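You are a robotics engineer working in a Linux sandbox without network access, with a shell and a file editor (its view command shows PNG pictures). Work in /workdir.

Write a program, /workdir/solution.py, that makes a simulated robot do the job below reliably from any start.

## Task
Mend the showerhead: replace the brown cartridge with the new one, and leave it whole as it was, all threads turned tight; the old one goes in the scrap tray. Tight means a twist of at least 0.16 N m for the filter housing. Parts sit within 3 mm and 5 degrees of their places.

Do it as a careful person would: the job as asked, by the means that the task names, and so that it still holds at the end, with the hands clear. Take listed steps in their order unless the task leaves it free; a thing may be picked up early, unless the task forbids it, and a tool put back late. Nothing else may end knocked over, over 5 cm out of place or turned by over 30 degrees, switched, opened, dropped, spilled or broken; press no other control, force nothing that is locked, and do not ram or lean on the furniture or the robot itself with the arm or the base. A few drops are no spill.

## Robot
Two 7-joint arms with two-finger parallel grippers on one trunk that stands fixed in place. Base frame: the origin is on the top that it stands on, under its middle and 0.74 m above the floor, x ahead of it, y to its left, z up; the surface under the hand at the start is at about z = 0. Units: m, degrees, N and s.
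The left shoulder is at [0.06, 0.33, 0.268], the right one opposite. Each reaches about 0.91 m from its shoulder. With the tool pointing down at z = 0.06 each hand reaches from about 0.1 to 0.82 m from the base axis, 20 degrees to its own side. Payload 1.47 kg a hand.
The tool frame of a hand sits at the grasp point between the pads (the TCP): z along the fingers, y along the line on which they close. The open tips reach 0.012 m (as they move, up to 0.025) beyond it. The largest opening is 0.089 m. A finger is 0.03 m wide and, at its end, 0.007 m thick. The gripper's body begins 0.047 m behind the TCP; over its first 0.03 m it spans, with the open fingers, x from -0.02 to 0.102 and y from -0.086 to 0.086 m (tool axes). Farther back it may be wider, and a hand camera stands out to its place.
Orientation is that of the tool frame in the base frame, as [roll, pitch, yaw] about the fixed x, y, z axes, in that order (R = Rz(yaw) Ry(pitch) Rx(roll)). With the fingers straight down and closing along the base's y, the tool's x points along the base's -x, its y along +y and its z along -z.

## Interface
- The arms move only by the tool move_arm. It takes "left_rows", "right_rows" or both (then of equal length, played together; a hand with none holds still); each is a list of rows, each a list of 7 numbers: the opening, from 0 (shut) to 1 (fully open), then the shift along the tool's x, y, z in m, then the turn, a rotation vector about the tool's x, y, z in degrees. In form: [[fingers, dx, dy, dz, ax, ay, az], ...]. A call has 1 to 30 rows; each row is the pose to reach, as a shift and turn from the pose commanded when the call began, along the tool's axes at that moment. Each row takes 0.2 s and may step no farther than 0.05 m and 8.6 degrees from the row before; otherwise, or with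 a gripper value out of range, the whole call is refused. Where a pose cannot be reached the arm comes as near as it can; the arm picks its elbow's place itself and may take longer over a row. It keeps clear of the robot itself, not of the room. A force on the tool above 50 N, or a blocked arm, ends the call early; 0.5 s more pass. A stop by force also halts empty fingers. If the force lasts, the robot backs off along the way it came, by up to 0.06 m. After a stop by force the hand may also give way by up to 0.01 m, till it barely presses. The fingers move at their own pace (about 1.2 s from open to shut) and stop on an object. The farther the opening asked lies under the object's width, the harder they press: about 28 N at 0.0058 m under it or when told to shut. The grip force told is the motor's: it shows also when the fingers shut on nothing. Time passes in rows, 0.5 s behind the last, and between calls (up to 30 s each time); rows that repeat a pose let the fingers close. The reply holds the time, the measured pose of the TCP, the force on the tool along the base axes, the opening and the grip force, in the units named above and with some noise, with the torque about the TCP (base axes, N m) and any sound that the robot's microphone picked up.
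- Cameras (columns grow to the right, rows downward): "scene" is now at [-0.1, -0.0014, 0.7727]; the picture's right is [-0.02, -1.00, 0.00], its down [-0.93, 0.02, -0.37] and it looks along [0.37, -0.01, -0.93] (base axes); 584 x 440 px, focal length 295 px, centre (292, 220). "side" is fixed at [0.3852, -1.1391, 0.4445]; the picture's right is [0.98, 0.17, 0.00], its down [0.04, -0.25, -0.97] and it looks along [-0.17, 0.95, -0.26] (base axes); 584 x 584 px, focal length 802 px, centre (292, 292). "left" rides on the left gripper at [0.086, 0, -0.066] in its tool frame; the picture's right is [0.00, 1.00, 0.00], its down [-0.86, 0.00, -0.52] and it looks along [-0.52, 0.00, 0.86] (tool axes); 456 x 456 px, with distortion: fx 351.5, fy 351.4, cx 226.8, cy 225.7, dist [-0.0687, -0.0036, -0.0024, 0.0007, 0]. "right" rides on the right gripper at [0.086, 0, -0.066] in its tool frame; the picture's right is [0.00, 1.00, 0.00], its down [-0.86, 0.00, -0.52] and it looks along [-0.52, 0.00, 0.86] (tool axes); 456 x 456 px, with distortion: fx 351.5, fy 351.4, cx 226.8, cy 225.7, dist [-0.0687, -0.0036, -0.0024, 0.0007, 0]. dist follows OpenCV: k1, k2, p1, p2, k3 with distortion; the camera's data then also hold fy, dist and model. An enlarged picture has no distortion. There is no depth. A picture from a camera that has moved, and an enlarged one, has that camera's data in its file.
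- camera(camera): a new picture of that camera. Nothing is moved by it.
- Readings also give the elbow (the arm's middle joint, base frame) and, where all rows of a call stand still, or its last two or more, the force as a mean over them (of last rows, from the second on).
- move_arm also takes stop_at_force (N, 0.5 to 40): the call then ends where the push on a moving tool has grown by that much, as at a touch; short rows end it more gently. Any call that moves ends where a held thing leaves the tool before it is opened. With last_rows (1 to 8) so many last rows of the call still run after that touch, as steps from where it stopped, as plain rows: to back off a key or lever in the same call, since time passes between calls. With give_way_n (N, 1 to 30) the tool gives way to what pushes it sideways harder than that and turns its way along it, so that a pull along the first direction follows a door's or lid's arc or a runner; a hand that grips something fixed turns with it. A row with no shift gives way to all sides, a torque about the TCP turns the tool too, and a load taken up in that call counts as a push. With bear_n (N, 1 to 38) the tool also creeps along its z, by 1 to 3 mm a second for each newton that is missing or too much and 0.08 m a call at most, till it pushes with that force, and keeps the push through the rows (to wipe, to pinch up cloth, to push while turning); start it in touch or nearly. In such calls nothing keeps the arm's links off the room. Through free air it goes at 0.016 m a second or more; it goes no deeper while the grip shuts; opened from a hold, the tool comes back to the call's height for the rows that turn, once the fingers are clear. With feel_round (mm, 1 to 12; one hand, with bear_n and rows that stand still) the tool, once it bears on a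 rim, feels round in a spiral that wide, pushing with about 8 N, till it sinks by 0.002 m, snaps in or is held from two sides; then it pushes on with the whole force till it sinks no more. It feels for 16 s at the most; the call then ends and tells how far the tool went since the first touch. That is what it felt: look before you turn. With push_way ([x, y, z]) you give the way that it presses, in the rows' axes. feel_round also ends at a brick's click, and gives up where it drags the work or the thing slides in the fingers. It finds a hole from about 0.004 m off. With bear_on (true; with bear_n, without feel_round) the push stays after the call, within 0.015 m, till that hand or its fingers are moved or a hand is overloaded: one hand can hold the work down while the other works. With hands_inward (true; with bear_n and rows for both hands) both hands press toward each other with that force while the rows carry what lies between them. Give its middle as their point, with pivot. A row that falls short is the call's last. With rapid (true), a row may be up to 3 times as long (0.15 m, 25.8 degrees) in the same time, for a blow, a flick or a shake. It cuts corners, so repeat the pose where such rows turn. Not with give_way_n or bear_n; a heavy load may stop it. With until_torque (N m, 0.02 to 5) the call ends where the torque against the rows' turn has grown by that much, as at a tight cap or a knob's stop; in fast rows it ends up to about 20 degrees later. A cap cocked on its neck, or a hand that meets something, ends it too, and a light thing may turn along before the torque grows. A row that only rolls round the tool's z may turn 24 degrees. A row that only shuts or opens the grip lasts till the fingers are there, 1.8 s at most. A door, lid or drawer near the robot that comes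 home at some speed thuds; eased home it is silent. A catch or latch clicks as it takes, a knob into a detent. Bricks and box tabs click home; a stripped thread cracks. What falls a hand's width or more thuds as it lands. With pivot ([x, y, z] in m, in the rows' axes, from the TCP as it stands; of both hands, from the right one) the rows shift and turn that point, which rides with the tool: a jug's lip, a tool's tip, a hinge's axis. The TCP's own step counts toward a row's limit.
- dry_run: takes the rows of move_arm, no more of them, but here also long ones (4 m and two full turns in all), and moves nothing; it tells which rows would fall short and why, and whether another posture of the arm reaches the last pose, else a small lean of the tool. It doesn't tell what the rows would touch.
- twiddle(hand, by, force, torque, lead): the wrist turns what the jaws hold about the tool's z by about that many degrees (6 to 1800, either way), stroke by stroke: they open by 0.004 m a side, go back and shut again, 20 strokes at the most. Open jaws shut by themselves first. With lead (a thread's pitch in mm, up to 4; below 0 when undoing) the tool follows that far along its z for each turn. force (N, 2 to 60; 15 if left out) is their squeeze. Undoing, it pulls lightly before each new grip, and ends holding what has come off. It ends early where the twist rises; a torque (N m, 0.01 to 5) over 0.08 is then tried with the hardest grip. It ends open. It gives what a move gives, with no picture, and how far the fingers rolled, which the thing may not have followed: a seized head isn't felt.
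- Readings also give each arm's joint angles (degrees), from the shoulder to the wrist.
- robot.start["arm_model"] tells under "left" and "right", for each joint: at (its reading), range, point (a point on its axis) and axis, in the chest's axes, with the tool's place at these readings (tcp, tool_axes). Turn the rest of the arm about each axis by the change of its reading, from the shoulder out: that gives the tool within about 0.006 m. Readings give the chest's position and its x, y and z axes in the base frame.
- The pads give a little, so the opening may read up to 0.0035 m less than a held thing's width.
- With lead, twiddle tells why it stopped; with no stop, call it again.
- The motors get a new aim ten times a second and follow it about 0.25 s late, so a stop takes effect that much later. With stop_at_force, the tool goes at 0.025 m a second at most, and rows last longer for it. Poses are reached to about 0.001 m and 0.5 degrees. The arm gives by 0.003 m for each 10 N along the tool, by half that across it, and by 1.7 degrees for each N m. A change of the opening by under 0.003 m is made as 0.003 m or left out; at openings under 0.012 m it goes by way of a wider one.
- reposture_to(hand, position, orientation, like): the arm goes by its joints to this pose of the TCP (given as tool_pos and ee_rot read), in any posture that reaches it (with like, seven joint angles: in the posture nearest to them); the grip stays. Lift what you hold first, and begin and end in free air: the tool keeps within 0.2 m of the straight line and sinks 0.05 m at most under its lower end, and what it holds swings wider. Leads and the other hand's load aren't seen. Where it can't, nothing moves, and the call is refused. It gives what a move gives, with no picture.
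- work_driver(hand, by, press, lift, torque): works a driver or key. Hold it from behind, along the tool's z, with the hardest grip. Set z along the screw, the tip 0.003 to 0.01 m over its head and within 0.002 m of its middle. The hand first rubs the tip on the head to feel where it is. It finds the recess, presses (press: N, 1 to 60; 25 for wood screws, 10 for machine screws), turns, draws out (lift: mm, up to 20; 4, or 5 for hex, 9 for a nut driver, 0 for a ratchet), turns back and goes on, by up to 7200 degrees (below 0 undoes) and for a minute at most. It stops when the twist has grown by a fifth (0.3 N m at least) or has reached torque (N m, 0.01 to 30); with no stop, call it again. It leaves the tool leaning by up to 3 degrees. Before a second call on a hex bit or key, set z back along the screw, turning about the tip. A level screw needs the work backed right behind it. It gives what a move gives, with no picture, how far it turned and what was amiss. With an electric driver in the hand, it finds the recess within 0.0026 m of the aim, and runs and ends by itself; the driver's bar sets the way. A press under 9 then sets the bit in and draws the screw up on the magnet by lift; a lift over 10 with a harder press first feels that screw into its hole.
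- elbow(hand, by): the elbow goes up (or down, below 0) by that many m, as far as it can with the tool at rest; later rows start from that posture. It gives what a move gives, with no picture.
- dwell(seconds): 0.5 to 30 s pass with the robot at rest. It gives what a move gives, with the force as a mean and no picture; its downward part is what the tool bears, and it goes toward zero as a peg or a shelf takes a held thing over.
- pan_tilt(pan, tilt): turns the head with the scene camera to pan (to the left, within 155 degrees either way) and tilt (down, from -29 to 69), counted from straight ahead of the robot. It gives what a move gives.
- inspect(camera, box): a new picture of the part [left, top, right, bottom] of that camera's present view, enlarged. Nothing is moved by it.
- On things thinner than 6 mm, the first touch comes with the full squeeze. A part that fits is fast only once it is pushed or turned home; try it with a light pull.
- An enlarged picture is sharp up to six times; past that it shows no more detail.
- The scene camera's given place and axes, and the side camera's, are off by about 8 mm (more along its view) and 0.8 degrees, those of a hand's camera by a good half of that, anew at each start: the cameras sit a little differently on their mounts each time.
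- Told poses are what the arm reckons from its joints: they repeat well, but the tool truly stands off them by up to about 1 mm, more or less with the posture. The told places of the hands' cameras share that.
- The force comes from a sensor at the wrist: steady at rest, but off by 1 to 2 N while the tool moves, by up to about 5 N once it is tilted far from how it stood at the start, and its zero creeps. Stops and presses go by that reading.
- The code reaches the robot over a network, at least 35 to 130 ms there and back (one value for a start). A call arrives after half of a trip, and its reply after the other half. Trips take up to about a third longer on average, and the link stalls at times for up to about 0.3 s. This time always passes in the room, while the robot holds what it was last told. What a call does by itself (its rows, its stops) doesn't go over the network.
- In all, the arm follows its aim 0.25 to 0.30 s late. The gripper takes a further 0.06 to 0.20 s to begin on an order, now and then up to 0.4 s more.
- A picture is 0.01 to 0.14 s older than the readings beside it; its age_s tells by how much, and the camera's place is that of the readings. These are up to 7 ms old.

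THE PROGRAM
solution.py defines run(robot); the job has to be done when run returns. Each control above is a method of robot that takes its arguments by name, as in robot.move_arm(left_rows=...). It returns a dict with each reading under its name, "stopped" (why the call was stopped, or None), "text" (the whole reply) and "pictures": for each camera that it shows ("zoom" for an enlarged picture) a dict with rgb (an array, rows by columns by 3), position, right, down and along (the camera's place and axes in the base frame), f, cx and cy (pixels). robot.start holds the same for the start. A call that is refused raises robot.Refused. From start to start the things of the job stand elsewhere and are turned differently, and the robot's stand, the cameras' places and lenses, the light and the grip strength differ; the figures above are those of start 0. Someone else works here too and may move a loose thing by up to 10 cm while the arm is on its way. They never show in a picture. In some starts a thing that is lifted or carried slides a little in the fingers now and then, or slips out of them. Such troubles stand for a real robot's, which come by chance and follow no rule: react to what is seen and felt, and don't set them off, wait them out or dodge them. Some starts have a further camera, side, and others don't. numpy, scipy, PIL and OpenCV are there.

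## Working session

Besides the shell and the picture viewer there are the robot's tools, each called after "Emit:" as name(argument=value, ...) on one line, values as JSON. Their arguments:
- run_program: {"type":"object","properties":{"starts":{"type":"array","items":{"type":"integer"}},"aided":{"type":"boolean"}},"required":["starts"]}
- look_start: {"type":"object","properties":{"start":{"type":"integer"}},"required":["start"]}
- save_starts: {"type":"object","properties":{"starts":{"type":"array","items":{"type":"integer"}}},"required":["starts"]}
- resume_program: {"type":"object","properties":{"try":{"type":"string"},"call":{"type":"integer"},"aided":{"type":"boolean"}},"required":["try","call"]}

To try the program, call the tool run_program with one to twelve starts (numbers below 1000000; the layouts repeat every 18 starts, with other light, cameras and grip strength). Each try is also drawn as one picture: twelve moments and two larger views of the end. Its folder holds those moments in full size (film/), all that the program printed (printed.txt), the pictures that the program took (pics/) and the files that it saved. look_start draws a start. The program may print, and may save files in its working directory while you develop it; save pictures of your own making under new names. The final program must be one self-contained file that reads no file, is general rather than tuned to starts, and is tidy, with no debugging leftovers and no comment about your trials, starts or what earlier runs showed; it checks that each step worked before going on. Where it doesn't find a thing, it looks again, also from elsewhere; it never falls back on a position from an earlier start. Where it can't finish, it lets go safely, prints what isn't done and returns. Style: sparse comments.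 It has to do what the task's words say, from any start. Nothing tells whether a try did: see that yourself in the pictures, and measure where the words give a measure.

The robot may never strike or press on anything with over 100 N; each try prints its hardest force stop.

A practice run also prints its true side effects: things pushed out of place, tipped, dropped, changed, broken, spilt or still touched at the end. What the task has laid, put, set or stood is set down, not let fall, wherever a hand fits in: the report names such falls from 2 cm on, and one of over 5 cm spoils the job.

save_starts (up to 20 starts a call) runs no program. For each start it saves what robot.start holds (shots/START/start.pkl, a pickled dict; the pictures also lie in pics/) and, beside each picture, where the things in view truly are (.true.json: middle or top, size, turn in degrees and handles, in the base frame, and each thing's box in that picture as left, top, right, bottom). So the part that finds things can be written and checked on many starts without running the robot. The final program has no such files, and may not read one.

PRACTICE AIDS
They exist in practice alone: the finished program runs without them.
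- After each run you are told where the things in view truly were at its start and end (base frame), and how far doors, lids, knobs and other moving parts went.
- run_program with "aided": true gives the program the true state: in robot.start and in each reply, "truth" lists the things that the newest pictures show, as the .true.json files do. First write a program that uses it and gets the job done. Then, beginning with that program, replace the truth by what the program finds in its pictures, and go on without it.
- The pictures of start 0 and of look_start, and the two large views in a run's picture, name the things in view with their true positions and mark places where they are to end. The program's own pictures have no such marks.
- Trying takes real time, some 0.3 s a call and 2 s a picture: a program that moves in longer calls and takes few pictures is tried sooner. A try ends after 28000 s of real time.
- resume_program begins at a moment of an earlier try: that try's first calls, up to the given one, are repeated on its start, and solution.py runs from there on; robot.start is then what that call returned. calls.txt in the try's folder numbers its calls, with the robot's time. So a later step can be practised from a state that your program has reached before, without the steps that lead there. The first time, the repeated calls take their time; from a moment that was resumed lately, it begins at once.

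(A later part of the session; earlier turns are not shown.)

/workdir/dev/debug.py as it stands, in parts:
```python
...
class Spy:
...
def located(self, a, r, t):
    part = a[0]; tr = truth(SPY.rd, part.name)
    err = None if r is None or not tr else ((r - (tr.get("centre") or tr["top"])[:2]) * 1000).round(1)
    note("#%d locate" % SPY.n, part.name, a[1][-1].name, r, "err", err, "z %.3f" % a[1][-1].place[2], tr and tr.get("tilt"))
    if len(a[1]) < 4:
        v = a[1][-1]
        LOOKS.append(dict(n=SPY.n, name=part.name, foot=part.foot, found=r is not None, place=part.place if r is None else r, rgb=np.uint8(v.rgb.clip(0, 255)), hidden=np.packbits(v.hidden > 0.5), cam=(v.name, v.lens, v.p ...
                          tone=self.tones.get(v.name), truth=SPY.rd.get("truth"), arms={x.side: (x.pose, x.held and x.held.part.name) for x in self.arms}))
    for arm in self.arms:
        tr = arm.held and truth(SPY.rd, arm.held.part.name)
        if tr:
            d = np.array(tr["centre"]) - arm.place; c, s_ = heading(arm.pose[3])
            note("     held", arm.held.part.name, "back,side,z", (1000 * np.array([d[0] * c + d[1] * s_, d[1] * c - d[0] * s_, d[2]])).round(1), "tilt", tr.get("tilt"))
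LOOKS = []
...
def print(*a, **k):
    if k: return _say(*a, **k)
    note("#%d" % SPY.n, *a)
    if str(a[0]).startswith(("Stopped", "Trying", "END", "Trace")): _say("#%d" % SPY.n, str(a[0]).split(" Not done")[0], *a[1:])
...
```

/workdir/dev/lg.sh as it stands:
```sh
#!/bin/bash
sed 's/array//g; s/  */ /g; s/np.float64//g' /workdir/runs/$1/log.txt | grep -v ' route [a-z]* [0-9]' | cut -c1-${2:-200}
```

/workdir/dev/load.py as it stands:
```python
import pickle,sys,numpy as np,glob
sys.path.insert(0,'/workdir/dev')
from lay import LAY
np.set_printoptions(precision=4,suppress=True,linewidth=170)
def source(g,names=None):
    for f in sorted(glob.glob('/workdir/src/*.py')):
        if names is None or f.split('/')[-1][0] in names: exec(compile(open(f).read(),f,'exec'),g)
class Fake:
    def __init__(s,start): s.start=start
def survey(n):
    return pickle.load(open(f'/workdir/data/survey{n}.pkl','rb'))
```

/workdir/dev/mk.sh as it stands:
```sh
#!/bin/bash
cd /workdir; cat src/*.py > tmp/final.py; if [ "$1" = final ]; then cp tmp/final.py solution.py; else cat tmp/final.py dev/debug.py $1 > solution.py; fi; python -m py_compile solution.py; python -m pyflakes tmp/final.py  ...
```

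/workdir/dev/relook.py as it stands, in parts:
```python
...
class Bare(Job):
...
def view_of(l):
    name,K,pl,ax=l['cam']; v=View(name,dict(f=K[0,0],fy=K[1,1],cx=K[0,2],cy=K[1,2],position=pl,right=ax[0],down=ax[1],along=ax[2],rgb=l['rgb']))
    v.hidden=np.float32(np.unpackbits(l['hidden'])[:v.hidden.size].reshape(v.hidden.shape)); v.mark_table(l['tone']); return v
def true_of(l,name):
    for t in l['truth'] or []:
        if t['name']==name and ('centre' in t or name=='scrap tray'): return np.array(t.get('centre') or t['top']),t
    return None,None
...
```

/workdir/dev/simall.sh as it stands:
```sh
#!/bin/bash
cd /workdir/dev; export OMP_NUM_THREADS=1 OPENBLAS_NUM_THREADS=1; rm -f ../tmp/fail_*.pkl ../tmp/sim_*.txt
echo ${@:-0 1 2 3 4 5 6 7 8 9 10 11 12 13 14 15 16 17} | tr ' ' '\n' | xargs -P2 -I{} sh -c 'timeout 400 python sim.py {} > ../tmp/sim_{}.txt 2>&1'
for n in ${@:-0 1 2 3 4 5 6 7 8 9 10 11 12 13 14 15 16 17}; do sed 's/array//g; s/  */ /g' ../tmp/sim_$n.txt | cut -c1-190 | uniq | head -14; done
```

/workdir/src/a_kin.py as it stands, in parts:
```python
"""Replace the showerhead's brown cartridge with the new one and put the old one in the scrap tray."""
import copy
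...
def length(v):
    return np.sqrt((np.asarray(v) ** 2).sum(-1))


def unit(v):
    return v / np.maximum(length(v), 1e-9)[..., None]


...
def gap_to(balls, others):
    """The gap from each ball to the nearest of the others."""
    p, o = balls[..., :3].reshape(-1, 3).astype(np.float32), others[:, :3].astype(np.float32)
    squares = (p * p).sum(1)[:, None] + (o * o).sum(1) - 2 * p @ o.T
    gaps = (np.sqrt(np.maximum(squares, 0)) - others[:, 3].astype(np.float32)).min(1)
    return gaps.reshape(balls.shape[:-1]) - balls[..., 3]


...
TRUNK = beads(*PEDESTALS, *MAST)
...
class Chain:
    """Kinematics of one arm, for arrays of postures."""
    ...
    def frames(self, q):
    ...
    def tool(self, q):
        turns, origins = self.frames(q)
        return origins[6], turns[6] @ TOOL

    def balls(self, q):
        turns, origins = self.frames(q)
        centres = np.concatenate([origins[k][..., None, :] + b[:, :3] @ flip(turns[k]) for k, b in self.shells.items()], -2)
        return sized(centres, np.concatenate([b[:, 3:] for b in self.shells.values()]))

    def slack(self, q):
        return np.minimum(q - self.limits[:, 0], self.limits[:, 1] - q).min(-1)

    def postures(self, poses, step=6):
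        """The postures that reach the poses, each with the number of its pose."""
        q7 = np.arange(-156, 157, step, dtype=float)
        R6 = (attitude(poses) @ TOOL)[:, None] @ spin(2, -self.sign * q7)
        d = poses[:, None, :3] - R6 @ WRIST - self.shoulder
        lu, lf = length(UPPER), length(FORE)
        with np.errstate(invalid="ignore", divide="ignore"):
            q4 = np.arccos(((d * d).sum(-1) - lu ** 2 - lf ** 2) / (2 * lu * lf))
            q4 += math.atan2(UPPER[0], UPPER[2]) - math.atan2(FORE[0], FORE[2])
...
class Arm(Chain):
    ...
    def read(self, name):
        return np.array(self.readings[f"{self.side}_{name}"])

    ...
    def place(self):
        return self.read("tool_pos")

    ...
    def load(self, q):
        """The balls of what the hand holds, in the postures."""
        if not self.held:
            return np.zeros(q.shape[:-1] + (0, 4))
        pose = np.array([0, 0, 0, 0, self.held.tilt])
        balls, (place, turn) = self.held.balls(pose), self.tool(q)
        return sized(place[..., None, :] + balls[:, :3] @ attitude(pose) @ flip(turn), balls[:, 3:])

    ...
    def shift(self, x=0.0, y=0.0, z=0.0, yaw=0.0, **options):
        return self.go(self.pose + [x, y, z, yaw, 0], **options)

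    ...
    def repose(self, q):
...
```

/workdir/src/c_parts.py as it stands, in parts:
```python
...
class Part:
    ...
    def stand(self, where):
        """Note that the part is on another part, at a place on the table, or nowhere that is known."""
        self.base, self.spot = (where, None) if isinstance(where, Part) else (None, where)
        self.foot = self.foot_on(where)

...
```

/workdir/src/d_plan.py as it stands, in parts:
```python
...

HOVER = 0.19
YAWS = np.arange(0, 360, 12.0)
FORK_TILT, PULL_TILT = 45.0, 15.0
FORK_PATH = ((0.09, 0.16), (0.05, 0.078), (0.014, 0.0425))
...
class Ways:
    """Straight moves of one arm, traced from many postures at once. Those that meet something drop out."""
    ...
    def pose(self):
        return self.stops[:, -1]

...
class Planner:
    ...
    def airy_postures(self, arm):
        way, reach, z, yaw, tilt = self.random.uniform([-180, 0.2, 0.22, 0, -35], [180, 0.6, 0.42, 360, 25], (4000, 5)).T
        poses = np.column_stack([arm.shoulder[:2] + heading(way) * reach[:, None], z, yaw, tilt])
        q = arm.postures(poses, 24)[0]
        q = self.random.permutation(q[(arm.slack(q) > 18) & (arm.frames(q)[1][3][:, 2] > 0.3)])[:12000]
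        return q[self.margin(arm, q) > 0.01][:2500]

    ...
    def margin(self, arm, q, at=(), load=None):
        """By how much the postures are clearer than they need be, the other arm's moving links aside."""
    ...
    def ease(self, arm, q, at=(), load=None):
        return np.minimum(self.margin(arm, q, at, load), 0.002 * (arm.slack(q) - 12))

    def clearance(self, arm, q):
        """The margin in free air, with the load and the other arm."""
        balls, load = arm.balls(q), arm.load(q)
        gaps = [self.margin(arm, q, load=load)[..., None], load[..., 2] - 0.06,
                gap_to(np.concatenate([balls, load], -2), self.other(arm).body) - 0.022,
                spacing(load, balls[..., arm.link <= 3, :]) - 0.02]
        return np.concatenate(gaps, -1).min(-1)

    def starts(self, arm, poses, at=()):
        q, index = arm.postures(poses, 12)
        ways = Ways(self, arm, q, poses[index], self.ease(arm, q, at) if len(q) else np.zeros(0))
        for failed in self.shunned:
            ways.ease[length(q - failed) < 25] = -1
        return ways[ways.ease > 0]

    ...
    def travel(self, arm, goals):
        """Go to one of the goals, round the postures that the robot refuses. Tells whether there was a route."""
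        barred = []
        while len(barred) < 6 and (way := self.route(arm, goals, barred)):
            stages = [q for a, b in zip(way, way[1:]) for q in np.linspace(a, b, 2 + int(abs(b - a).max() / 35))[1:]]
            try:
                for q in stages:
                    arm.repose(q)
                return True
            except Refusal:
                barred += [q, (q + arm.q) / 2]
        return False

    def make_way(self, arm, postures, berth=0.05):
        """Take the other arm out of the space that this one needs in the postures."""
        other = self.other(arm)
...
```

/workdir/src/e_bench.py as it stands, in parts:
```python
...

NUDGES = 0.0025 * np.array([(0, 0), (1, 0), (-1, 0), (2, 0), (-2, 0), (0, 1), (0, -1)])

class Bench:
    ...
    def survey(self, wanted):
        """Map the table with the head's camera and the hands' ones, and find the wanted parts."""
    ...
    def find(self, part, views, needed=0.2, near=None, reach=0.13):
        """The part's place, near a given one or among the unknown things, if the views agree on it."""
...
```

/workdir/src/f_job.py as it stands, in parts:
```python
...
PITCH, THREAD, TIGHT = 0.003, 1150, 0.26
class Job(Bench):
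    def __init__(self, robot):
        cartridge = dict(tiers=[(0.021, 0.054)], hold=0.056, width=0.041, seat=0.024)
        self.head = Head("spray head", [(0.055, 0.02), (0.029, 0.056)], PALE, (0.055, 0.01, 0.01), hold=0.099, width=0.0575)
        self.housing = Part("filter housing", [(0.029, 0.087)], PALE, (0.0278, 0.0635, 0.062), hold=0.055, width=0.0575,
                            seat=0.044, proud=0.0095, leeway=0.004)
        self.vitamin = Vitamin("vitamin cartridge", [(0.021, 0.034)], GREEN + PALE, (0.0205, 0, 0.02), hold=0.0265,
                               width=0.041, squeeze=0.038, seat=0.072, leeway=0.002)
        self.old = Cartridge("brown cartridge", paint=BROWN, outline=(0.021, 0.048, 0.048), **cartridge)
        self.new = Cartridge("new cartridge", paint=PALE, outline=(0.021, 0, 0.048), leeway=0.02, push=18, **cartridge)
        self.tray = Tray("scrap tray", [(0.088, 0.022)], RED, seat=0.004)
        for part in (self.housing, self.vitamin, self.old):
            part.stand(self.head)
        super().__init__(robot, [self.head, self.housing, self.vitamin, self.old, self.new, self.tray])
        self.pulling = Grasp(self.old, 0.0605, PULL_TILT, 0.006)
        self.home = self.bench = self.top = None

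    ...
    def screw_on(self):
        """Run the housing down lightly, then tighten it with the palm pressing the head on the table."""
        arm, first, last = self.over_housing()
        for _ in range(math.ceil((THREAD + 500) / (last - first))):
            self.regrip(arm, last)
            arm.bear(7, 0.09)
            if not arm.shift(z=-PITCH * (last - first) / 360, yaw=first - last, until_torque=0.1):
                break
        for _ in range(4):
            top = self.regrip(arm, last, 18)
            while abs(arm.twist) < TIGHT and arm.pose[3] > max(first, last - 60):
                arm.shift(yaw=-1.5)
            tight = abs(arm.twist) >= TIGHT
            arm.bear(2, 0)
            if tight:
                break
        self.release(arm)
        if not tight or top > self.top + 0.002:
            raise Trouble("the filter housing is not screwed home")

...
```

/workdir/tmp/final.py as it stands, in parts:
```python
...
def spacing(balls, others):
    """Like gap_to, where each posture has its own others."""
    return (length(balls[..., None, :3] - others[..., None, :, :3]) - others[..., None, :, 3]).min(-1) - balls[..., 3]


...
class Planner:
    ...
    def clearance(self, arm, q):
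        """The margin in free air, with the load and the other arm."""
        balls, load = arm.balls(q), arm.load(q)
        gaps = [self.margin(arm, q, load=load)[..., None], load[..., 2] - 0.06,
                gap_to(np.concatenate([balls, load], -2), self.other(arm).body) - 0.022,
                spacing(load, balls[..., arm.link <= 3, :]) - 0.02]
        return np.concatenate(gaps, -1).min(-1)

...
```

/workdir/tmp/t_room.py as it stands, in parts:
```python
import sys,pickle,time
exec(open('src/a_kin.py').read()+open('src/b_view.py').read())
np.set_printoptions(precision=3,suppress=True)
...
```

```bash
cd /workdir; for s in 17 11 4 0; do echo "== $s"; dev/lg.sh 032_start$s 120 | grep 'twist\|land\|held\|REFUSED\|OFF\|^ #' | sed 's/ cartridge//; s/back,side,z//; s/filter //; s/; the commanded.*//' | awk '/twist/{printf "%s@%s ", $3,$5; next} {print}' ; done
```

```text
== 17
#15 OFF left 32 [19.2, -64.0, 31.8, 130.0, -2.0, 95.0, 64.7] [-13. -84. 33. 129. 18. 100. 36.]
#73 land right None z 0.0840 d 0.7 [ 0.4 -3. 18. ]
-0.06@-177.9 -0.06@-177.9 -0.06@-177.9 #158 land right housing z 0.0550 d -0.5 [0.3 0.7 3.6]
#189 land right vitamin z 0.0265 d -0.7 [-0.1 0.9 2.6]
#203 OFF left 35 [82.9, -61.7, 35.0, 102.4, 1.9, 132.2, 116.3] [ 52. -79. 26. 101. 8. 135. 82.]
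#226 OFF right 42 [-20.2, 62.5, 147.6, 118.1, -28.0, 101.7, -26.7] [ 22. 84. 156. 113. -48. 128. 3.]
#231 REFUSED reposture_to it found no way there; nothing moved right L [141.3, -47.0, 48.0, 109.1, 35.4, 110.4, 11.4] R 
#248 OFF right 156 [129.2, -50.5, 7.3, 117.9, 12.3, 87.5, -153.4] [ 23. 56. 163. 116. -30. 97. -109.]
#254 OFF right 30 [-3.3, -52.4, 9.9, 107.6, -18.3, 155.6, -78.6] [ -31. -58. 16. 111. -26. 147. -108.]
#255 OFF right 66 [-100.3, -60.7, -27.8, 117.2, -26.6, 122.9, -173.5] [ -36. -87. -16. 108. -27. 155. -108.]
#290 REFUSED reposture_to it found no way there; nothing moved right L [123.9, -58.6, 24.5, 128.5, 33.4, 116.8, -131.3] 
#328 land right None z 0.0425 d -0.4 [-0.7 -1.4 6.4]
 held brown  [ -6.3 0. -41.9] tilt 0
#359 land left brown z 0.0645 d 7.9 [-0.5 -0.2 4. ]
#370 OFF right 22 [8.3, 62.9, 125.2, 85.9, -27.2, 135.3, -105.0] [ 25. 79. 140. 83. -35. 147. -83.]
 held new  [ 0.2 -0.2 -29. ] tilt 0
#410 land right new z 0.0800 d 0.1 [ 0.9 -4.3 15.8]
#429 land right None z 0.1025 d -0.3 [ 0.8 -5.6 14.4]
 held vitamin  [ 1.4 -0.2 -15.7] tilt 0
#467 land right vitamin z 0.0985 d 4.8 [-0.7 2. 3.4]
#474 land right vitamin z 0.0985 d 6.6 [0. 0.7 2.7]
#479 land right vitamin z 0.0985 d 4.5 [0.2 1.7 3.5]
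#486 land right vitamin z 0.0985 d 6.3 [0.1 0.7 2.6]
#492 land right vitamin z 0.0985 d 6.4 [-0.1 0.7 2.6]
#497 land right vitamin z 0.0985 d 6.7 [ 1. -1. 4.]
#506 land right vitamin z 0.0985 d 0.4 [0. 0.7 2.6]
#514 OFF right 18 [42.5, -1.2, 21.3, 123.0, -62.7, 7.9, 80.4] [ 25. -2. 39. 123. -62. 7. 80.]
 held housing  [ -0.4 0.4 -11.5] tilt 1
#542 land right housing z 0.1085 d -0.1 [-1.4 -1.7 3.3]
#549 REFUSED reposture_to it found no way there; nothing moved left L [75.1, -64.0, -51.7, 151.4, 147.4, -75.0, -57.8] R
#552 REFUSED reposture_to it found no way there; nothing moved left L [43.9, -67.9, -53.9, 138.4, 99.2, -36.8, -81.9] R 
#553 OFF left 25 [41.0, -47.3, -29.6, 138.9, 97.6, 10.8, -91.6] [ 66. -62. -38. 141. 77. -12. -82.]
#557 OFF left 29 [17.5, -70.3, -9.4, 119.3, 43.7, 101.8, -56.9] [ 46. -75. -8. 122. 26. 87. -40.]
 #641 move_arm ['stopped in row 4 (right hand): the torque grew by the amount asked
-0.06@-96.0 #651 land right None z 0.0840 d 0.8 [ 0.2 -1.7 16. ]
0.17@-81.1 0.16@-82.6 0.16@-84.1 0.17@-85.6 0.06@-87.1 0.28@-88.6 0.18@-88.6 0.14@-88.6 0.14@-88.6 0.16@-88.6 == 11
#66 land left None z 0.0840 d 0.5 [-0.6 6.1 18.4]
#152 land left housing z 0.0550 d 0.2 [-0.7 -1.1 3.4]
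#188 land left vitamin z 0.0265 d -0.8 [-0.1 0.6 2.8]
#198 OFF left 18 [60.5, -0.2, 14.1, 122.3, -9.6, 60.3, 31.4] [ 79. -0. -4. 122. -10. 60. 32.]
#221 land right None z 0.0425 d -0.5 [-0.1 -0.5 6.4]
#240 OFF left 18 [78.4, -0.4, -21.3, 141.2, -69.5, 0.2, -12.0] [ 97. -0. -39. 141. -69. 0. -13.]
 held brown  [ -7.4 0.2 -32.9] tilt 0
#254 land left brown z 0.0645 d -0.2 [ 0.2 -0.8 3.5]
 held new  [ -0.7 -0.1 -29.3] tilt 0
#303 land left new z 0.0800 d 0.2 [-1.8 5.4 17.8]
#322 land left None z 0.1025 d -0.3 [-0.7 5.6 15.8]
 held vitamin  [ 0.8 -0.3 -14.4] tilt 0
#359 land left vitamin z 0.0985 d 0.3 [-0.5 0.3 2.3]
 held housing  [ -2.5 -0.3 -11.1] tilt 0
#398 land left housing z 0.1085 d 2.1 [-1. 1.1 3.5]
 #475 move_arm ['stopped in row 4 (left hand): the torque grew by the amount asked
#483 land left None z 0.0840 d 0.8 [-2.9 8.9 19.1]
0.20@64.0 0.16@62.5 0.22@59.5 0.26@58.0 0.13@58.0 0.08@58.0 == 4
#27 OFF left 32 [19.2, -64.1, 31.9, 130.0, -2.0, 95.0, 64.8] [-13. -84. 33. 129. 18. 100. 36.]
#69 land right spray head z 0.0990 d 0.0 [0.2 1.1 2.7]
#100 land right None z 0.0840 d 0.8 [-1.5 -4.5 18.1]
#175 land right housing z 0.0550 d -0.6 [-0.2 0.6 3.3]
#220 land right vitamin z 0.0265 d -1.0 [0.6 0.1 3.3]
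#259 land right None z 0.0425 d -0.1 [-0.3 -1.3 6.3]
 held brown  [ -6.1 0.4 -36.4] tilt 0
#288 land left brown z 0.0645 d 2.7 [ 0. -0.6 4. ]
 held new  [ -0.2 -0.5 -28.7] tilt 0
#341 land right new z 0.0800 d 0.4 [-1. -4.4 17.5]
#359 land right None z 0.1025 d 0.3 [-1.7 -6.4 15.2]
 held vitamin  [ 0.9 0.4 -14.2] tilt 0
#390 land right vitamin z 0.0985 d -0.2 [-0.8 -0.6 3.2]
 held housing  [ -3.1 0.2 -12.3] tilt 0
#432 land right housing z 0.1085 d 2.9 [0.5 0. 3.9]
 #511 move_arm ['stopped in row 4 (right hand): the torque grew by the amount asked
-0.11@210.7 #520 land right None z 0.0840 d 0.9 [-1.4 -5.6 16.5]
0.21@220.6 0.22@219.1 0.24@217.6 0.26@216.1 0.22@216.1 0.16@216.1 0.15@216.1 0.08@216.1 0.06@216.1 #555 land right spray head z 0.0990 d 0.1 [ 0.8 -1.5 3.4]
== 0
#62 land left None z 0.0840 d 0.9 [-2.1 8.6 20.8]
#143 land left housing z 0.0550 d 0.5 [-0.6 1. 3.9]
#180 land left vitamin z 0.0265 d 0.2 [0.1 0.3 3.2]
#210 land right None z 0.0425 d -1.5 [-0.6 -0.9 6.4]
 held brown  [ -5.6 -0.4 -33. ] tilt 0
#248 land left brown z 0.0645 d -0.7 [-0.5 0.8 3.9]
#288 REFUSED reposture_to it found no way there; nothing moved left L [24.3, 27.4, 63.5, 106.0, 107.3, -14.7, 4.5] R [-4
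#289 REFUSED reposture_to it found no way there; nothing moved left L [24.3, 27.4, 63.5, 106.0, 107.3, -14.7, 4.5] R [-4
#290 REFUSED reposture_to it found no way there; nothing moved left L [24.3, 27.4, 63.5, 106.0, 107.3, -14.7, 4.5] R [-4
#309 land left new z 0.0590 d 0.6 [-0.2 -0.7 3.1]
 held new  [ 0. -0.2 -28.8] tilt 0
#356 land left new z 0.0800 d 0.5 [-1.7 5.8 18.7]
0.06@23.8 #376 land left None z 0.1025 d 0.3 [-0.9 5.4 14.9]
 held vitamin  [ 2.8 0.4 -13.6] tilt 0
#416 land left vitamin z 0.0985 d 2.7 [2.1 1.4 3.8]
#421 land left vitamin z 0.0985 d 5.8 [0.1 1.3 4. ]
#428 land left vitamin z 0.0985 d -0.3 [-0.2 -1.2 2.2]
 held housing  [ -0.4 -0.2 -11.6] tilt 1
#460 land left housing z 0.1085 d 2.2 [-0.7 -1.2 3.1]
 #538 move_arm ['stopped in row 4 (left hand): the torque grew by the amount asked
-0.07@-31.3 #548 land left None z 0.0840 d 1.1 [-2.7 4.1 17.1]
0.18@-19.5 0.19@-21.0 0.21@-22.5 0.23@-24.0 0.25@-25.5 0.25@-27.0 0.28@-28.5 0.19@-28.5 
```

```bash
cd /workdir && cat > dev/e16.py <<'EOF'


def run(robot):
    global SPY
    SPY = Spy(robot)
    job = Job(SPY)
    job.survey([job.head, job.tray, job.new])
    P, rng, data = job.planner, np.random.default_rng(int(abs(robot.start["left_joint angles"][0]) * 10)), []
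    for i in range(520):
        arm = job.arms[(i // 65) % 2]
        if i % 6 == 0:
            aim = rng.choice(P.stock[arm]) + rng.normal(0, 15, 7)
        for k in range(60):
            d = (aim - arm.q) * (k < 8) + rng.normal(0, 15 + 3 * k, 7)
            d *= rng.uniform(20, 35) / abs(d).max()
            line = np.linspace(arm.q, arm.q + d, 8)[1:]
            if P.clearance(arm, line).min() > min(0.012, P.clearance(arm, arm.q)) and arm.slack(line[-1]) > 12 and arm.tool(line[-1])[0][2] < 0.6:
                break
        else:
            continue
        q0, other = arm.q, P.other(arm).q
        try:
            arm.repose(line[-1]); res = arm.q
        except Refusal:
            res = None
        except Trouble:
            continue
        data.append((arm.side, q0, line[-1], res, other, SPY.rd["time_s"]))
    pickle.dump(data, open("repose.pkl", "wb"))
EOF
dev/mk.sh dev/e16.py
```

```text
1624 tmp/final.py
```

Emit:
run_program(starts=[9,11])

```text
start 9: the program ran to its end; ended at 933 s after 556 calls; force stops 0; side effects: none; picture: runs/033_start9/film.png
truly, at the start (base frame, m): spray head middle [0.157, -0.002, 0.028], turned 125.0 degrees; new cartridge middle [0.073, 0.169, 0.027], turned 23.0 degrees; filter housing middle [0.157, -0.002, 0.088], turned 125.0 degrees; scrap tray top [0.034, -0.188, 0.004], turned 90.0 degrees
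truly, at the end (base frame, m): spray head middle [0.157, -0.002, 0.028], turned 125.0 degrees; new cartridge middle [0.073, 0.169, 0.027], turned 23.0 degrees; filter housing middle [0.157, -0.002, 0.088], turned 125.0 degrees; scrap tray top [0.034, -0.188, 0.004], turned 90.0 degrees

start 11: the program ran to its end; ended at 843 s after 559 calls; force stops 0; side effects: none; picture: runs/033_start11/film.png
truly, at the start (base frame, m): spray head middle [0.161, -0.027, 0.028], turned -90.0 degrees; new cartridge middle [0.182, -0.245, 0.027], turned -173.0 degrees; filter housing middle [0.161, -0.027, 0.088], turned -90.0 degrees; scrap tray top [0.227, 0.148, 0.004], turned -90.0 degrees; leaflet middle [0.473, -0.22, 0.133], turned -108.0 degrees; pen pot middle [0.365, 0.13, 0.05], turned -97.0 degrees; scrap tray middle [0.227, 0.148, 0.011], turned -90.0 degrees
truly, at the end (base frame, m): spray head middle [0.161, -0.027, 0.028], turned -90.0 degrees; new cartridge middle [0.182, -0.245, 0.027], turned -173.0 degrees; filter housing middle [0.161, -0.027, 0.088], turned -90.0 degrees; scrap tray top [0.227, 0.148, 0.004], turned -90.0 degrees; leaflet middle [0.473, -0.22, 0.133], turned -108.0 degrees
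```

```bash
cd /workdir/dev && cat > ../tmp/r1.py <<'EOF'
import sys; sys.path.insert(0,'/workdir/dev')
from load import *
g=globals(); source(g,'abcd'); st,_=survey(9)
ch={k:Chain(k,st['arm_model'][k]['range']) for k in('left','right')}
print(ch['left'].limits.T)
D=sum([pickle.load(open(f'/workdir/runs/033_start{n}/repose.pkl','rb')) for n in(9,11)],[])
rows=[]
for side,q0,q,res,other,t in D:
    c=ch[side]; T,O=c.frames(q); b=c.balls(q); p,R=c.tool(q)
    off=999 if res is None else abs(res-q).max()
    own=spacing(b[c.link>=5],b[c.link<=2]).min(); oth=gap_to(b,ch['left' if side=='right' else 'right'].balls(np.array(other))).min()
    rows.append([off,O[3][2],c.slack(q),own,gap_to(b[c.link>=2],TRUNK).min(),oth,p[2],R[2,2],*q,abs(q[1]),abs(q[5])])
A=np.array(rows); names='off elbow slack own trunk other z Rzz q1 q2 q3 q4 q5 q6 q7 |q2| |q6|'.split()
print(len(A),[(t,(A[:,0]>t).sum()) for t in(1,3,8,15,30,60,500)])
for j in range(1,A.shape[1]):
    o=np.argsort(A[:,j]); print('%-6s'%names[j],' '.join('%7.2f:%2d/%2d'%(np.median(A[i,j]),100*np.mean((A[i,0]>8)&(A[i,0]<999)),100*np.mean(A[i,0]==999)) for i in np.array_split(o,10)))
pickle.dump((A,D),open('/workdir/tmp/rep.pkl','wb'))
EOF
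python ../tmp/r1.py | sed 's/np.int64//g'
```

```text
[[-175. -116. -175.   -3. -175.  -95. -175.]
 [ 175.  118.  175.  181.  175.  178.  175.]]
1039 [(1, (691)), (3, (209)), (8, (44)), (15, (21)), (30, (7)), (60, (4)), (500, (3))]
elbow     0.42:13/ 0    0.48: 1/ 0    0.50: 2/ 0    0.52: 0/ 0    0.54: 0/ 0    0.55: 0/ 0    0.55: 0/ 0    0.56: 6/ 0    0.56:10/ 0    0.56: 2/ 0
slack    30.24: 5/ 0   37.65: 0/ 0   43.67: 3/ 0   47.12: 1/ 0   51.94: 4/ 0   56.03: 5/ 0   59.87: 2/ 0   63.75: 3/ 0   69.87: 3/ 0   78.11: 5/ 0
own       0.10: 3/ 0    0.14: 0/ 0    0.18: 2/ 0    0.20: 2/ 0    0.22: 2/ 0    0.23: 8/ 0    0.25: 1/ 0    0.26: 6/ 0    0.26: 4/ 0    0.26: 4/ 0
trunk     0.05: 3/ 0    0.10: 9/ 0    0.11:12/ 0    0.11: 0/ 0    0.11: 0/ 0    0.11: 0/ 0    0.11: 0/ 0    0.11: 0/ 0    0.11: 0/ 0    0.12:12/ 0
other     0.05: 1/ 1    0.07: 2/ 0    0.10: 3/ 0    0.15: 6/ 0    0.19: 9/ 0    0.28: 0/ 0    0.32: 5/ 0    0.38: 0/ 0    0.41: 5/ 0    0.45: 0/ 0
z         0.11: 0/ 0    0.17: 1/ 0    0.21: 0/ 0    0.25: 2/ 0    0.29: 0/ 0    0.33: 5/ 0    0.36: 1/ 0    0.40: 3/ 0    0.46: 8/ 0    0.55:12/ 0
Rzz      -0.98: 6/ 0   -0.95: 2/ 0   -0.92: 0/ 0   -0.88: 5/ 0   -0.83: 2/ 0   -0.78: 4/ 0   -0.71: 0/ 0   -0.62: 5/ 0   -0.48: 2/ 0   -0.23: 6/ 0
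q1      -77.31: 0/ 0  -58.50: 3/ 0  -44.55: 4/ 0  -31.03: 4/ 0  -19.44: 2/ 0   -3.06: 3/ 0   12.60: 2/ 1   28.81: 1/ 0   48.24: 8/ 0   86.04: 4/ 0
q2      -58.51:12/ 0  -43.64: 2/ 0  -33.63: 0/ 0  -23.50: 0/ 0  -14.53: 0/ 0   -5.58: 6/ 0    4.69:14/ 0   14.64: 0/ 0   28.79: 0/ 0   52.73: 2/ 0
q3     -100.11: 1/ 0  -65.75: 2/ 0  -35.77: 6/ 0   -9.70: 7/ 0    8.19: 6/ 0   22.38: 0/ 0   36.35: 3/ 0   50.63: 6/ 0   70.34: 0/ 0   97.14: 0/ 0
q4       86.92:11/ 0   99.81: 3/ 0  107.66: 7/ 0  113.94: 3/ 0  118.69: 3/ 0  122.79: 1/ 1  127.94: 2/ 0  133.65: 1/ 0  139.28: 0/ 0  148.15: 0/ 0
q5      -80.16: 6/ 0  -39.24: 3/ 0  -25.60: 2/ 0  -13.13: 1/ 0   -1.59: 3/ 0    7.59: 3/ 0   15.28: 2/ 0   23.74: 1/ 0   37.13: 1/ 0   63.42: 9/ 1
q6       -3.34: 3/ 1   44.01: 6/ 0   65.62: 2/ 0   75.21: 2/ 0   82.58: 3/ 0   90.30: 0/ 0   95.98: 2/ 0  102.86: 1/ 0  113.94: 5/ 0  131.72: 7/ 0
q7     -107.52: 5/ 0  -74.47: 5/ 0  -47.72: 2/ 0  -28.26: 1/ 0   -6.83: 1/ 0   15.19: 2/ 0   35.69: 3/ 0   59.74: 4/ 0   82.19: 4/ 0  117.25: 4/ 0
|q2|      2.60:20/ 0    7.38: 0/ 0   11.63: 0/ 0   17.05: 0/ 0   22.65: 0/ 0   28.51: 0/ 0   35.23: 0/ 0   42.14: 1/ 0   50.56: 2/ 0   64.40:13/ 0
|q6|     14.54: 3/ 0   45.77: 6/ 0   65.62: 2/ 0   75.21: 2/ 0   82.58: 3/ 0   90.30: 0/ 0   95.98: 2/ 0  102.86: 1/ 0  113.94: 5/ 0  131.72: 7/ 0
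```

```bash
cd /workdir/dev && cat > ../tmp/r2.py <<'EOF'
import pickle,numpy as np
np.set_printoptions(precision=2,suppress=True,linewidth=170)
A,D=pickle.load(open('/workdir/tmp/rep.pkl','rb'))
I=lambda q:None if q is None else ' '.join('%4d'%x for x in q)
for a,d in sorted(zip(A.tolist(),D),key=lambda x:-x[0][0]):
    if a[0]>8 and a[-2]>5: print('%3d'%a[0],d[0][0],I(d[2]),'|',I(d[3]),'| el %.2f tr %.3f oth %.3f z %.2f'%(a[1],a[4],a[5],a[6]))
ok=A[:,0]<4
for lo,hi in((0,.36),(.36,.38),(.38,.40),(.40,.42),(.42,.44),(.44,.46),(.46,.48)):
    m=(A[:,1]>=lo)&(A[:,1]<hi); print(lo,m.sum(),(A[m,0]>8).sum())
EOF
python ../tmp/r2.py
```

```text
999 r  -58  -41   50  123   17   83   27 | None | el 0.51 tr 0.113 oth 0.036 z 0.32
999 r   13    5   89  123  128  -51  108 | None | el 0.56 tr 0.022 oth 0.054 z 0.24
999 r   17  -84   24  164   84   -7   -2 | None | el 0.35 tr 0.104 oth 0.272 z 0.55
104 l   73  -81   -3  120    4  102   58 |  -31  -61  -12  111   38  144  -21 | el 0.36 tr 0.121 oth 0.140 z 0.53
 42 r  -70  -41   82   92   -8   28   -7 |  -73  -18  102   89  -50   39   16 | el 0.49 tr 0.113 oth 0.173 z 0.55
 38 r  -26  -68  -43   91  -58  100   38 |  -57  -38  -56   94  -19   77   15 | el 0.41 tr 0.118 oth 0.308 z 0.50
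 30 r  -42   61  -68  160   51  -39 -154 |  -35   79  -78  165   25  -29 -124 | el 0.39 tr 0.117 oth 0.438 z 0.23
 25 r    6  -63   29  136   75   42  -26 |   32  -53   20  138   51   23  -13 | el 0.44 tr 0.117 oth 0.082 z 0.56
 25 r    2  -68   11  113   19   96 -140 |   27  -63   11  114    3   91 -122 | el 0.42 tr 0.118 oth 0.228 z 0.56
 24 r  -11  -61  -39   74  -72  153   45 |  -35  -40  -57   78  -48  129   30 | el 0.44 tr 0.117 oth 0.323 z 0.48
 23 r  -61  -58   45   87   -6  113  -74 |  -38  -36   54   85  -25  121  -51 | el 0.45 tr 0.053 oth 0.183 z 0.57
 20 r  -63  -50   48   89   58   98  -71 |  -43  -34   52   91   37   83  -61 | el 0.48 tr 0.086 oth 0.165 z 0.51
 17 r  -37  -69  -32  108  -43  131  129 |  -55  -59  -34  111  -36  120  116 | el 0.41 tr 0.118 oth 0.296 z 0.43
 16 l   66   72 -142  102   49   80   63 |   80   61 -137  104   33   70   73 | el 0.40 tr 0.119 oth 0.382 z 0.57
 15 r   -1  -64  -35  106  -31  108  -67 |  -16  -55  -36  108  -22  101  -79 | el 0.43 tr 0.117 oth 0.416 z 0.47
 14 l   47   82 -140  112   68  159   52 |   60   71 -134  114   64  145   61 | el 0.35 tr 0.121 oth 0.060 z 0.35
 12 r  -10  -54  -39   83  -55  131   26 |  -23  -46  -43   85  -45  122   19 | el 0.47 tr 0.115 oth 0.319 z 0.51
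 11 l  -46  -47   46   84   76  123  -30 |  -35  -39   49   85   65  113  -27 | el 0.49 tr 0.081 oth 0.174 z 0.53
 10 r  -45  -62   35  118   13   90   13 |  -34  -55   34  118    6   88   21 | el 0.44 tr 0.062 oth 0.165 z 0.46
 10 r  -50  -45   54   86    1  113  -55 |  -39  -35   57   86   -7  113  -45 | el 0.50 tr 0.098 oth 0.181 z 0.52
 10 l   52    5   -9   95 -110   17   79 |   43    5    1   95 -111   18   79 | el 0.55 tr 0.110 oth 0.115 z 0.51
  9 r  -34  -81  -44  107  -75  121  -97 |  -42  -72  -50  108  -67  111 -100 | el 0.35 tr 0.121 oth 0.426 z 0.36
  9 r  -34  -66  -30  116  -34  107 -100 |  -44  -61  -30  117  -29  103 -107 | el 0.43 tr 0.117 oth 0.427 z 0.44
0 15 3
0.36 6 1
0.38 13 2
0.4 19 2
0.42 26 3
0.44 35 4
0.46 56 1
```

```bash
cd /workdir/dev && cat > ../tmp/r3.py <<'EOF'
import sys; sys.path.insert(0,'/workdir/dev')
from load import *
g=globals(); source(g,'abcd'); st,_=survey(9)
ch={k:Chain(k,st['arm_model'][k]['range']) for k in('left','right')}
A,D=pickle.load(open('/workdir/tmp/rep.pkl','rb'))
extra=[('left',[-13,-84,33,129,18,100,36],[19.2,-64,31.8,130,-2,95,64.7]),('left',[52,-79,26,101,8,135,82],[82.9,-61.7,35,102.4,1.9,132.2,116.3]),('right',[22,84,156,113,-48,128,3],[-20.2,62.5,147.6,118.1,-28,101.7,-26.7]),
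('right',[23,56,163,116,-30,97,-109],[129.2,-50.5,7.3,117.9,12.3,87.5,-153.4]),('right',[-31,-58,16,111,-26,147,-108],[-3.3,-52.4,9.9,107.6,-18.3,155.6,-78.6]),('right',[-36,-87,-16,108,-27,155,-108],[-100.3,-60.7,-27.8,117.2,-26.6,122.9,-173.5]),
('right',[25,79,140,83,-35,147,-83],[8.3,62.9,125.2,85.9,-27.2,135.3,-105]),('left',[66,-62,-38,141,77,-12,-82],[41,-47.3,-29.6,138.9,97.6,10.8,-91.6]),('left',[46,-75,-8,122,26,87,-40],[17.5,-70.3,-9.4,119.3,43.7,101.8,-56.9])]
L=[(d[0],d[2],d[3]) for d in D if d[3] is not None]+[(a,np.array(b,float),np.array(c)) for a,b,c in extra]
def feat(c,q):
    T,O=c.frames(q); s,e,w=c.shoulder,O[3],O[4]; n=unit(w-s); r=(e-s)-n*((e-s)@n); up=unit(np.array([0,0,1.])-n*n[2])
    return [np.degrees(np.arccos(unit(r)@up)),np.degrees(np.arcsin(n[2])),e[2]-w[2],length(w[:2]-s[:2]),w[2]]
F=np.array([[1000*length(ch[s].balls(q)[:,:3]-ch[s].balls(r)[:,:3]).max(),*feat(ch[s],q),*feat(ch[s],r)] for s,q,r in L])
for j,nm in enumerate('swivel elev e-w rad wz'.split(),1):
    o=np.argsort(F[:,j]); print('%-6s'%nm,' '.join('%6.2f:%2d/%3d'%(np.median(F[i,j]),100*np.mean(F[i,0]>25),F[i,0].max()) for i in np.array_split(o,12)))
np.set_printoptions(precision=2); print(F[np.argsort(-F[:,0])[:26]])
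print(np.percentile(F[:,0],[50,80,90,95]))
EOF
python ../tmp/r3.py
```

```text
swivel   0.70: 3/ 28   2.53: 0/ 12   4.54: 0/ 10   7.68: 0/ 13  11.98: 0/ 16  16.64: 0/ 19  20.56: 0/ 20  28.14: 0/ 21  35.16: 0/ 17  45.21: 0/ 18  57.38: 6/276  80.45:31/433
elev     4.10: 2/ 93  13.40: 0/ 20  20.26: 0/ 24  24.58: 0/ 17  28.57: 1/ 31  33.32: 1/106  36.80: 0/ 21  40.08: 2/107  44.78: 3/ 80  50.03: 8/177  56.99:14/311  69.10: 8/433
e-w     -0.23:30/433  -0.15: 2/121  -0.09: 3/125  -0.06: 1/ 25  -0.02: 1/ 31   0.01: 1/ 31   0.04: 0/ 24   0.06: 0/ 21   0.10: 0/ 22   0.13: 0/ 24   0.17: 0/ 19   0.22: 1/ 93
rad      0.15: 7/433   0.22: 6/184   0.26: 4/311   0.29: 4/161   0.31: 3/ 79   0.33: 2/ 96   0.35: 3/131   0.36: 4/177   0.38: 0/ 24   0.40: 1/ 26   0.42: 1/107   0.46: 1/106
wz       0.29: 2/ 93   0.36: 0/ 17   0.40: 0/ 24   0.44: 1/ 31   0.47: 0/ 22   0.49: 1/ 25   0.52: 1/125   0.55: 0/ 21   0.58: 4/184   0.61: 1/ 80   0.65:16/433   0.72:13/276
[[433.68 167.86  72.67  -0.31   0.13   0.68 100.28  78.65  -0.27   0.09   0.72]
 [311.79 150.09  56.5   -0.33   0.26   0.67  79.41  65.56  -0.22   0.18   0.67]
 [276.45  64.4   74.41  -0.23   0.12   0.7   24.43  76.29  -0.2    0.1    0.7 ]
 [220.03 132.05  56.99  -0.31   0.25   0.65  81.61  61.29  -0.21   0.21   0.65]
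 [184.48 109.78  54.86  -0.25   0.23   0.59  72.23  60.18  -0.17   0.19   0.6 ]
 [177.25 105.74  48.09  -0.26   0.36   0.67  53.7   50.16  -0.16   0.34   0.67]
 [161.3  131.31  55.05  -0.31   0.29   0.68  94.87  59.55  -0.25   0.25   0.7 ]
 [136.49 140.97  77.67  -0.29   0.09   0.68 125.75  79.08  -0.28   0.08   0.69]
 [131.13  94.75  51.87  -0.25   0.34   0.7   57.8   54.87  -0.2    0.32   0.72]
 [128.69 113.77  52.3   -0.29   0.36   0.73  68.01  53.26  -0.22   0.34   0.73]
 [125.81  61.    51.57  -0.09   0.21   0.53  36.04  51.9   -0.04   0.21   0.54]
 [121.17  63.26  60.84  -0.14   0.18   0.58  35.51  60.98  -0.09   0.17   0.57]
 [115.28  82.6   76.37  -0.26   0.11   0.72  58.58  80.82  -0.25   0.08   0.74]
 [115.06 125.04  76.8   -0.29   0.1    0.71 103.45  79.48  -0.27   0.08   0.71]
 [107.04 123.68  40.69  -0.27   0.43   0.63  93.63  43.21  -0.22   0.4    0.65]
 [106.43  52.05  34.32  -0.08   0.44   0.57  23.08  37.11  -0.05   0.43   0.6 ]
 [ 96.66  79.24  53.55  -0.22   0.32   0.7   50.05  54.06  -0.17   0.31   0.7 ]
 [ 93.32  60.46 -18.87   0.2    0.23   0.19  79.74 -12.26   0.09   0.21   0.22]
 [ 91.44 103.77  59.1   -0.26   0.24   0.68  81.49  60.73  -0.22   0.23   0.68]
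 [ 80.45 113.14  46.22  -0.26   0.32   0.6   93.95  47.13  -0.21   0.31   0.6 ]
 [ 79.56  95.4   57.95  -0.25   0.26   0.68  75.6   59.56  -0.21   0.24   0.68]
 [ 79.41 108.82  52.11  -0.27   0.31   0.66  88.49  53.24  -0.22   0.3    0.66]
 [ 60.96  97.39  58.7   -0.28   0.29   0.75  78.5   59.25  -0.25   0.28   0.75]
 [ 56.72  70.83  52.15  -0.21   0.34   0.71  54.33  53.22  -0.19   0.33   0.71]
 [ 55.09  80.43  58.67  -0.2    0.23   0.64  67.77  59.99  -0.18   0.22   0.65]
 [ 54.73 110.16  42.01  -0.24   0.36   0.59  96.46  42.08  -0.2    0.36   0.59]]
[ 4.14  9.84 13.96 19.19]/workdir/dev/../tmp/r3.py:12: RuntimeWarning: invalid value encountered in arccos
  return [np.degrees(np.arccos(unit(r)@up)),np.degrees(np.arcsin(n[2])),e[2]-w[2],length(w[:2]-s[:2]),w[2]]
```

```bash
cd /workdir && python - <<'EOF'
s=open('src/a_kin.py').read()
s=s.replace('''    def postures(self, poses''','''    def swivel(self, q):
        """How far the elbow has swung from its highest place round the line from shoulder to wrist."""
        elbow, wrist = (point - self.shoulder for point in self.frames(q)[1][3:5])
        cosine = (unit(np.cross(wrist, elbow)) * unit(np.cross(wrist, [0, 0, 1]))).sum(-1)
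        return np.degrees(np.arccos(np.clip(cosine, -1, 1)))

    def postures(self, poses''')
open('src/a_kin.py','w').write(s)
s=open('src/d_plan.py').read()
s=s.replace("(arm.frames(q)[1][3][:, 2] > 0.3)","(arm.swivel(q) < SWIVEL - 10)")
s=s.replace("HOVER = 0.19\n","HOVER = 0.19\nSWIVEL = 57.0\n")
s=s.replace('''        gaps = [self.margin(arm, q, load=load)[..., None], load[..., 2] - 0.06,''','''        gaps = [np.minimum(self.margin(arm, q, load=load), 0.002 * (SWIVEL - arm.swivel(q)))[..., None], load[..., 2] - 0.06,''')
s=s.replace('''        """The margin in free air, with the load and the other arm."""''','''        """The margin in free air, with the load and the other arm. The robot does not keep to postures with a low elbow."""''')
s=s.replace('''        ways = Ways(self, arm, q, poses[index], self.ease(arm, q, at) if len(q) else np.zeros(0))
''','''        ease = np.minimum(self.ease(arm, q, at), 0.002 * (SWIVEL - arm.swivel(q))) if len(q) else np.zeros(0)
        ways = Ways(self, arm, q, poses[index], ease)
''')
s=s.replace('''                for q in stages:
                    arm.repose(q)
                return True
            except Refusal:
                barred += [q, (q + arm.q) / 2]
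''','''                for q in stages:
                    before = arm.q
                    arm.repose(q)
                    if length(arm.balls(q) - arm.balls(arm.q)).max() > 0.035:
                        raise Refusal
                return True
            except Refusal:
                barred += [q, (q + before) / 2]
''').replace("while len(barred) < 6 and","while len(barred) < 10 and")
open('src/d_plan.py','w').write(s)

s=open('src/e_bench.py').read()
s=s.replace("NUDGES = 0.0025 * np.array([(0, 0), (1, 0), (-1, 0), (2, 0), (-2, 0), (0, 1), (0, -1)])",
"NUDGES = 0.0022 * np.array([(0, 0), (-1, 0), (1, 0), (0, 1), (0, -1), (-1, -1), (-1, 1), (1, 1), (1, -1), (2, 0), (-2, 0)])")
open('src/e_bench.py','w').write(s)
s=open('src/f_job.py').read()
s=s.replace('''            while abs(arm.twist) < TIGHT and arm.pose[3] > max(first, last - 60):
                arm.shift(yaw=-1.5)
            tight = abs(arm.twist) >= TIGHT
''','''            twist, tight = 0.0, False
            while not tight and arm.pose[3] > max(first, last - 60):
                arm.shift(yaw=-1.5)
                tight, twist = min(twist, arm.twist) >= TIGHT, arm.twist
''')
open('src/f_job.py','w').write(s)
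EOF
cat > tmp/l2.py <<'EOF'
import sys; sys.path.insert(0,'/workdir/dev')
from relook import *
for name in ('filter housing','vitamin cartridge','new cartridge','spray head'):
  out=[]
  for f in sorted(glob.glob('/workdir/runs/03[12]_*/looks.pkl')):
    for l in pickle.load(open(f,'rb')):
        c,t=true_of(l,name)
        if l['name']!=name or c is None: continue
        b=Bare(); part=[p for p in b.parts if p.name==name][0]; v=view_of(l)
        for p in b.parts: p.stand(None)
        r=b.find(part,[v],near=c[:2]); u=unit(v.place[:2]-c[:2])
        if r is None: out.append([v.place[2],99,99]); continue
        e=(r-c[:2])*1000; out.append([v.place[2],e@u,e[1]*u[0]-e[0]*u[1]])
        if name[0]=='f' : print(f[14:26],l['n'],np.round(out[-1],2),end='; ')
  o=np.array(out)
  for lo,hi in((0,.2),(.2,.3)):
    m=o[(o[:,0]>lo)&(o[:,0]<hi)&(o[:,1]<99)]; print('\n',name,lo,len(m),'toward cam %.1f+-%.1f side %.1f+-%.1f'%(m[:,1].mean(),m[:,1].std(),m[:,2].mean(),m[:,2].std()),'miss',(o[:,1]==99).sum(),end='')
  print()
EOF
python tmp/l2.py; dev/simall.sh > tmp/simout.txt 2>&1 &
```

```text
031_start17/ 449 [ 0.26  1.81 -1.39]; 031_start17/ 453 [ 0.18  1.84 -1.34]; 031_start7/l 387 [ 0.26  0.45 -0.89]; 031_start7/l 391 [ 0.18  1.81 -0.14]; 032_start0/l 147 [0.26 2.48 0.8 ]; 032_start0/l 437 [0.26 1.   1.2 ]; 032_start0/l 439 [0.18 0.81 1.34]; 032_start11/ 157 [ 0.26  2.39 -0.3 ]; 032_start11/ 371 [ 0.26  1.98 -0.58]; 032_start11/ 375 [ 0.18  2.28 -0.51]; 032_start17/ 162 [ 0.26  1.17 -0.34]; 032_start17/ 519 [ 0.26  1.38 -1.46]; 032_start17/ 521 [ 0.18  0.97 -1.63]; 032_start4/l 182 [0.26 2.5  1.39]; 032_start4/l 407 [0.26 2.41 1.18]; 032_start4/l 411 [0.19 2.36 0.47]; 
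 filter housing 0 6 toward cam 1.7+-0.6 side -0.3+-1.0 miss 0
 filter housing 0.2 10 toward cam 1.8+-0.7 side -0.0+-1.0 miss 0

 vitamin cartridge 0 6 toward cam -1.1+-0.8 side 0.1+-1.1 miss 0
 vitamin cartridge 0.2 10 toward cam -0.2+-1.1 side 0.8+-0.7 miss 0

 new cartridge 0 8 toward cam -0.6+-1.2 side 0.3+-0.2 miss 0
 new cartridge 0.2 9 toward cam 0.1+-1.0 side 0.4+-0.3 miss 0

 spray head 0 12 toward cam -0.2+-0.7 side 0.2+-0.9 miss 0
 spray head 0.2 119 toward cam 0.2+-1.0 side 0.3+-0.6 miss 0
```

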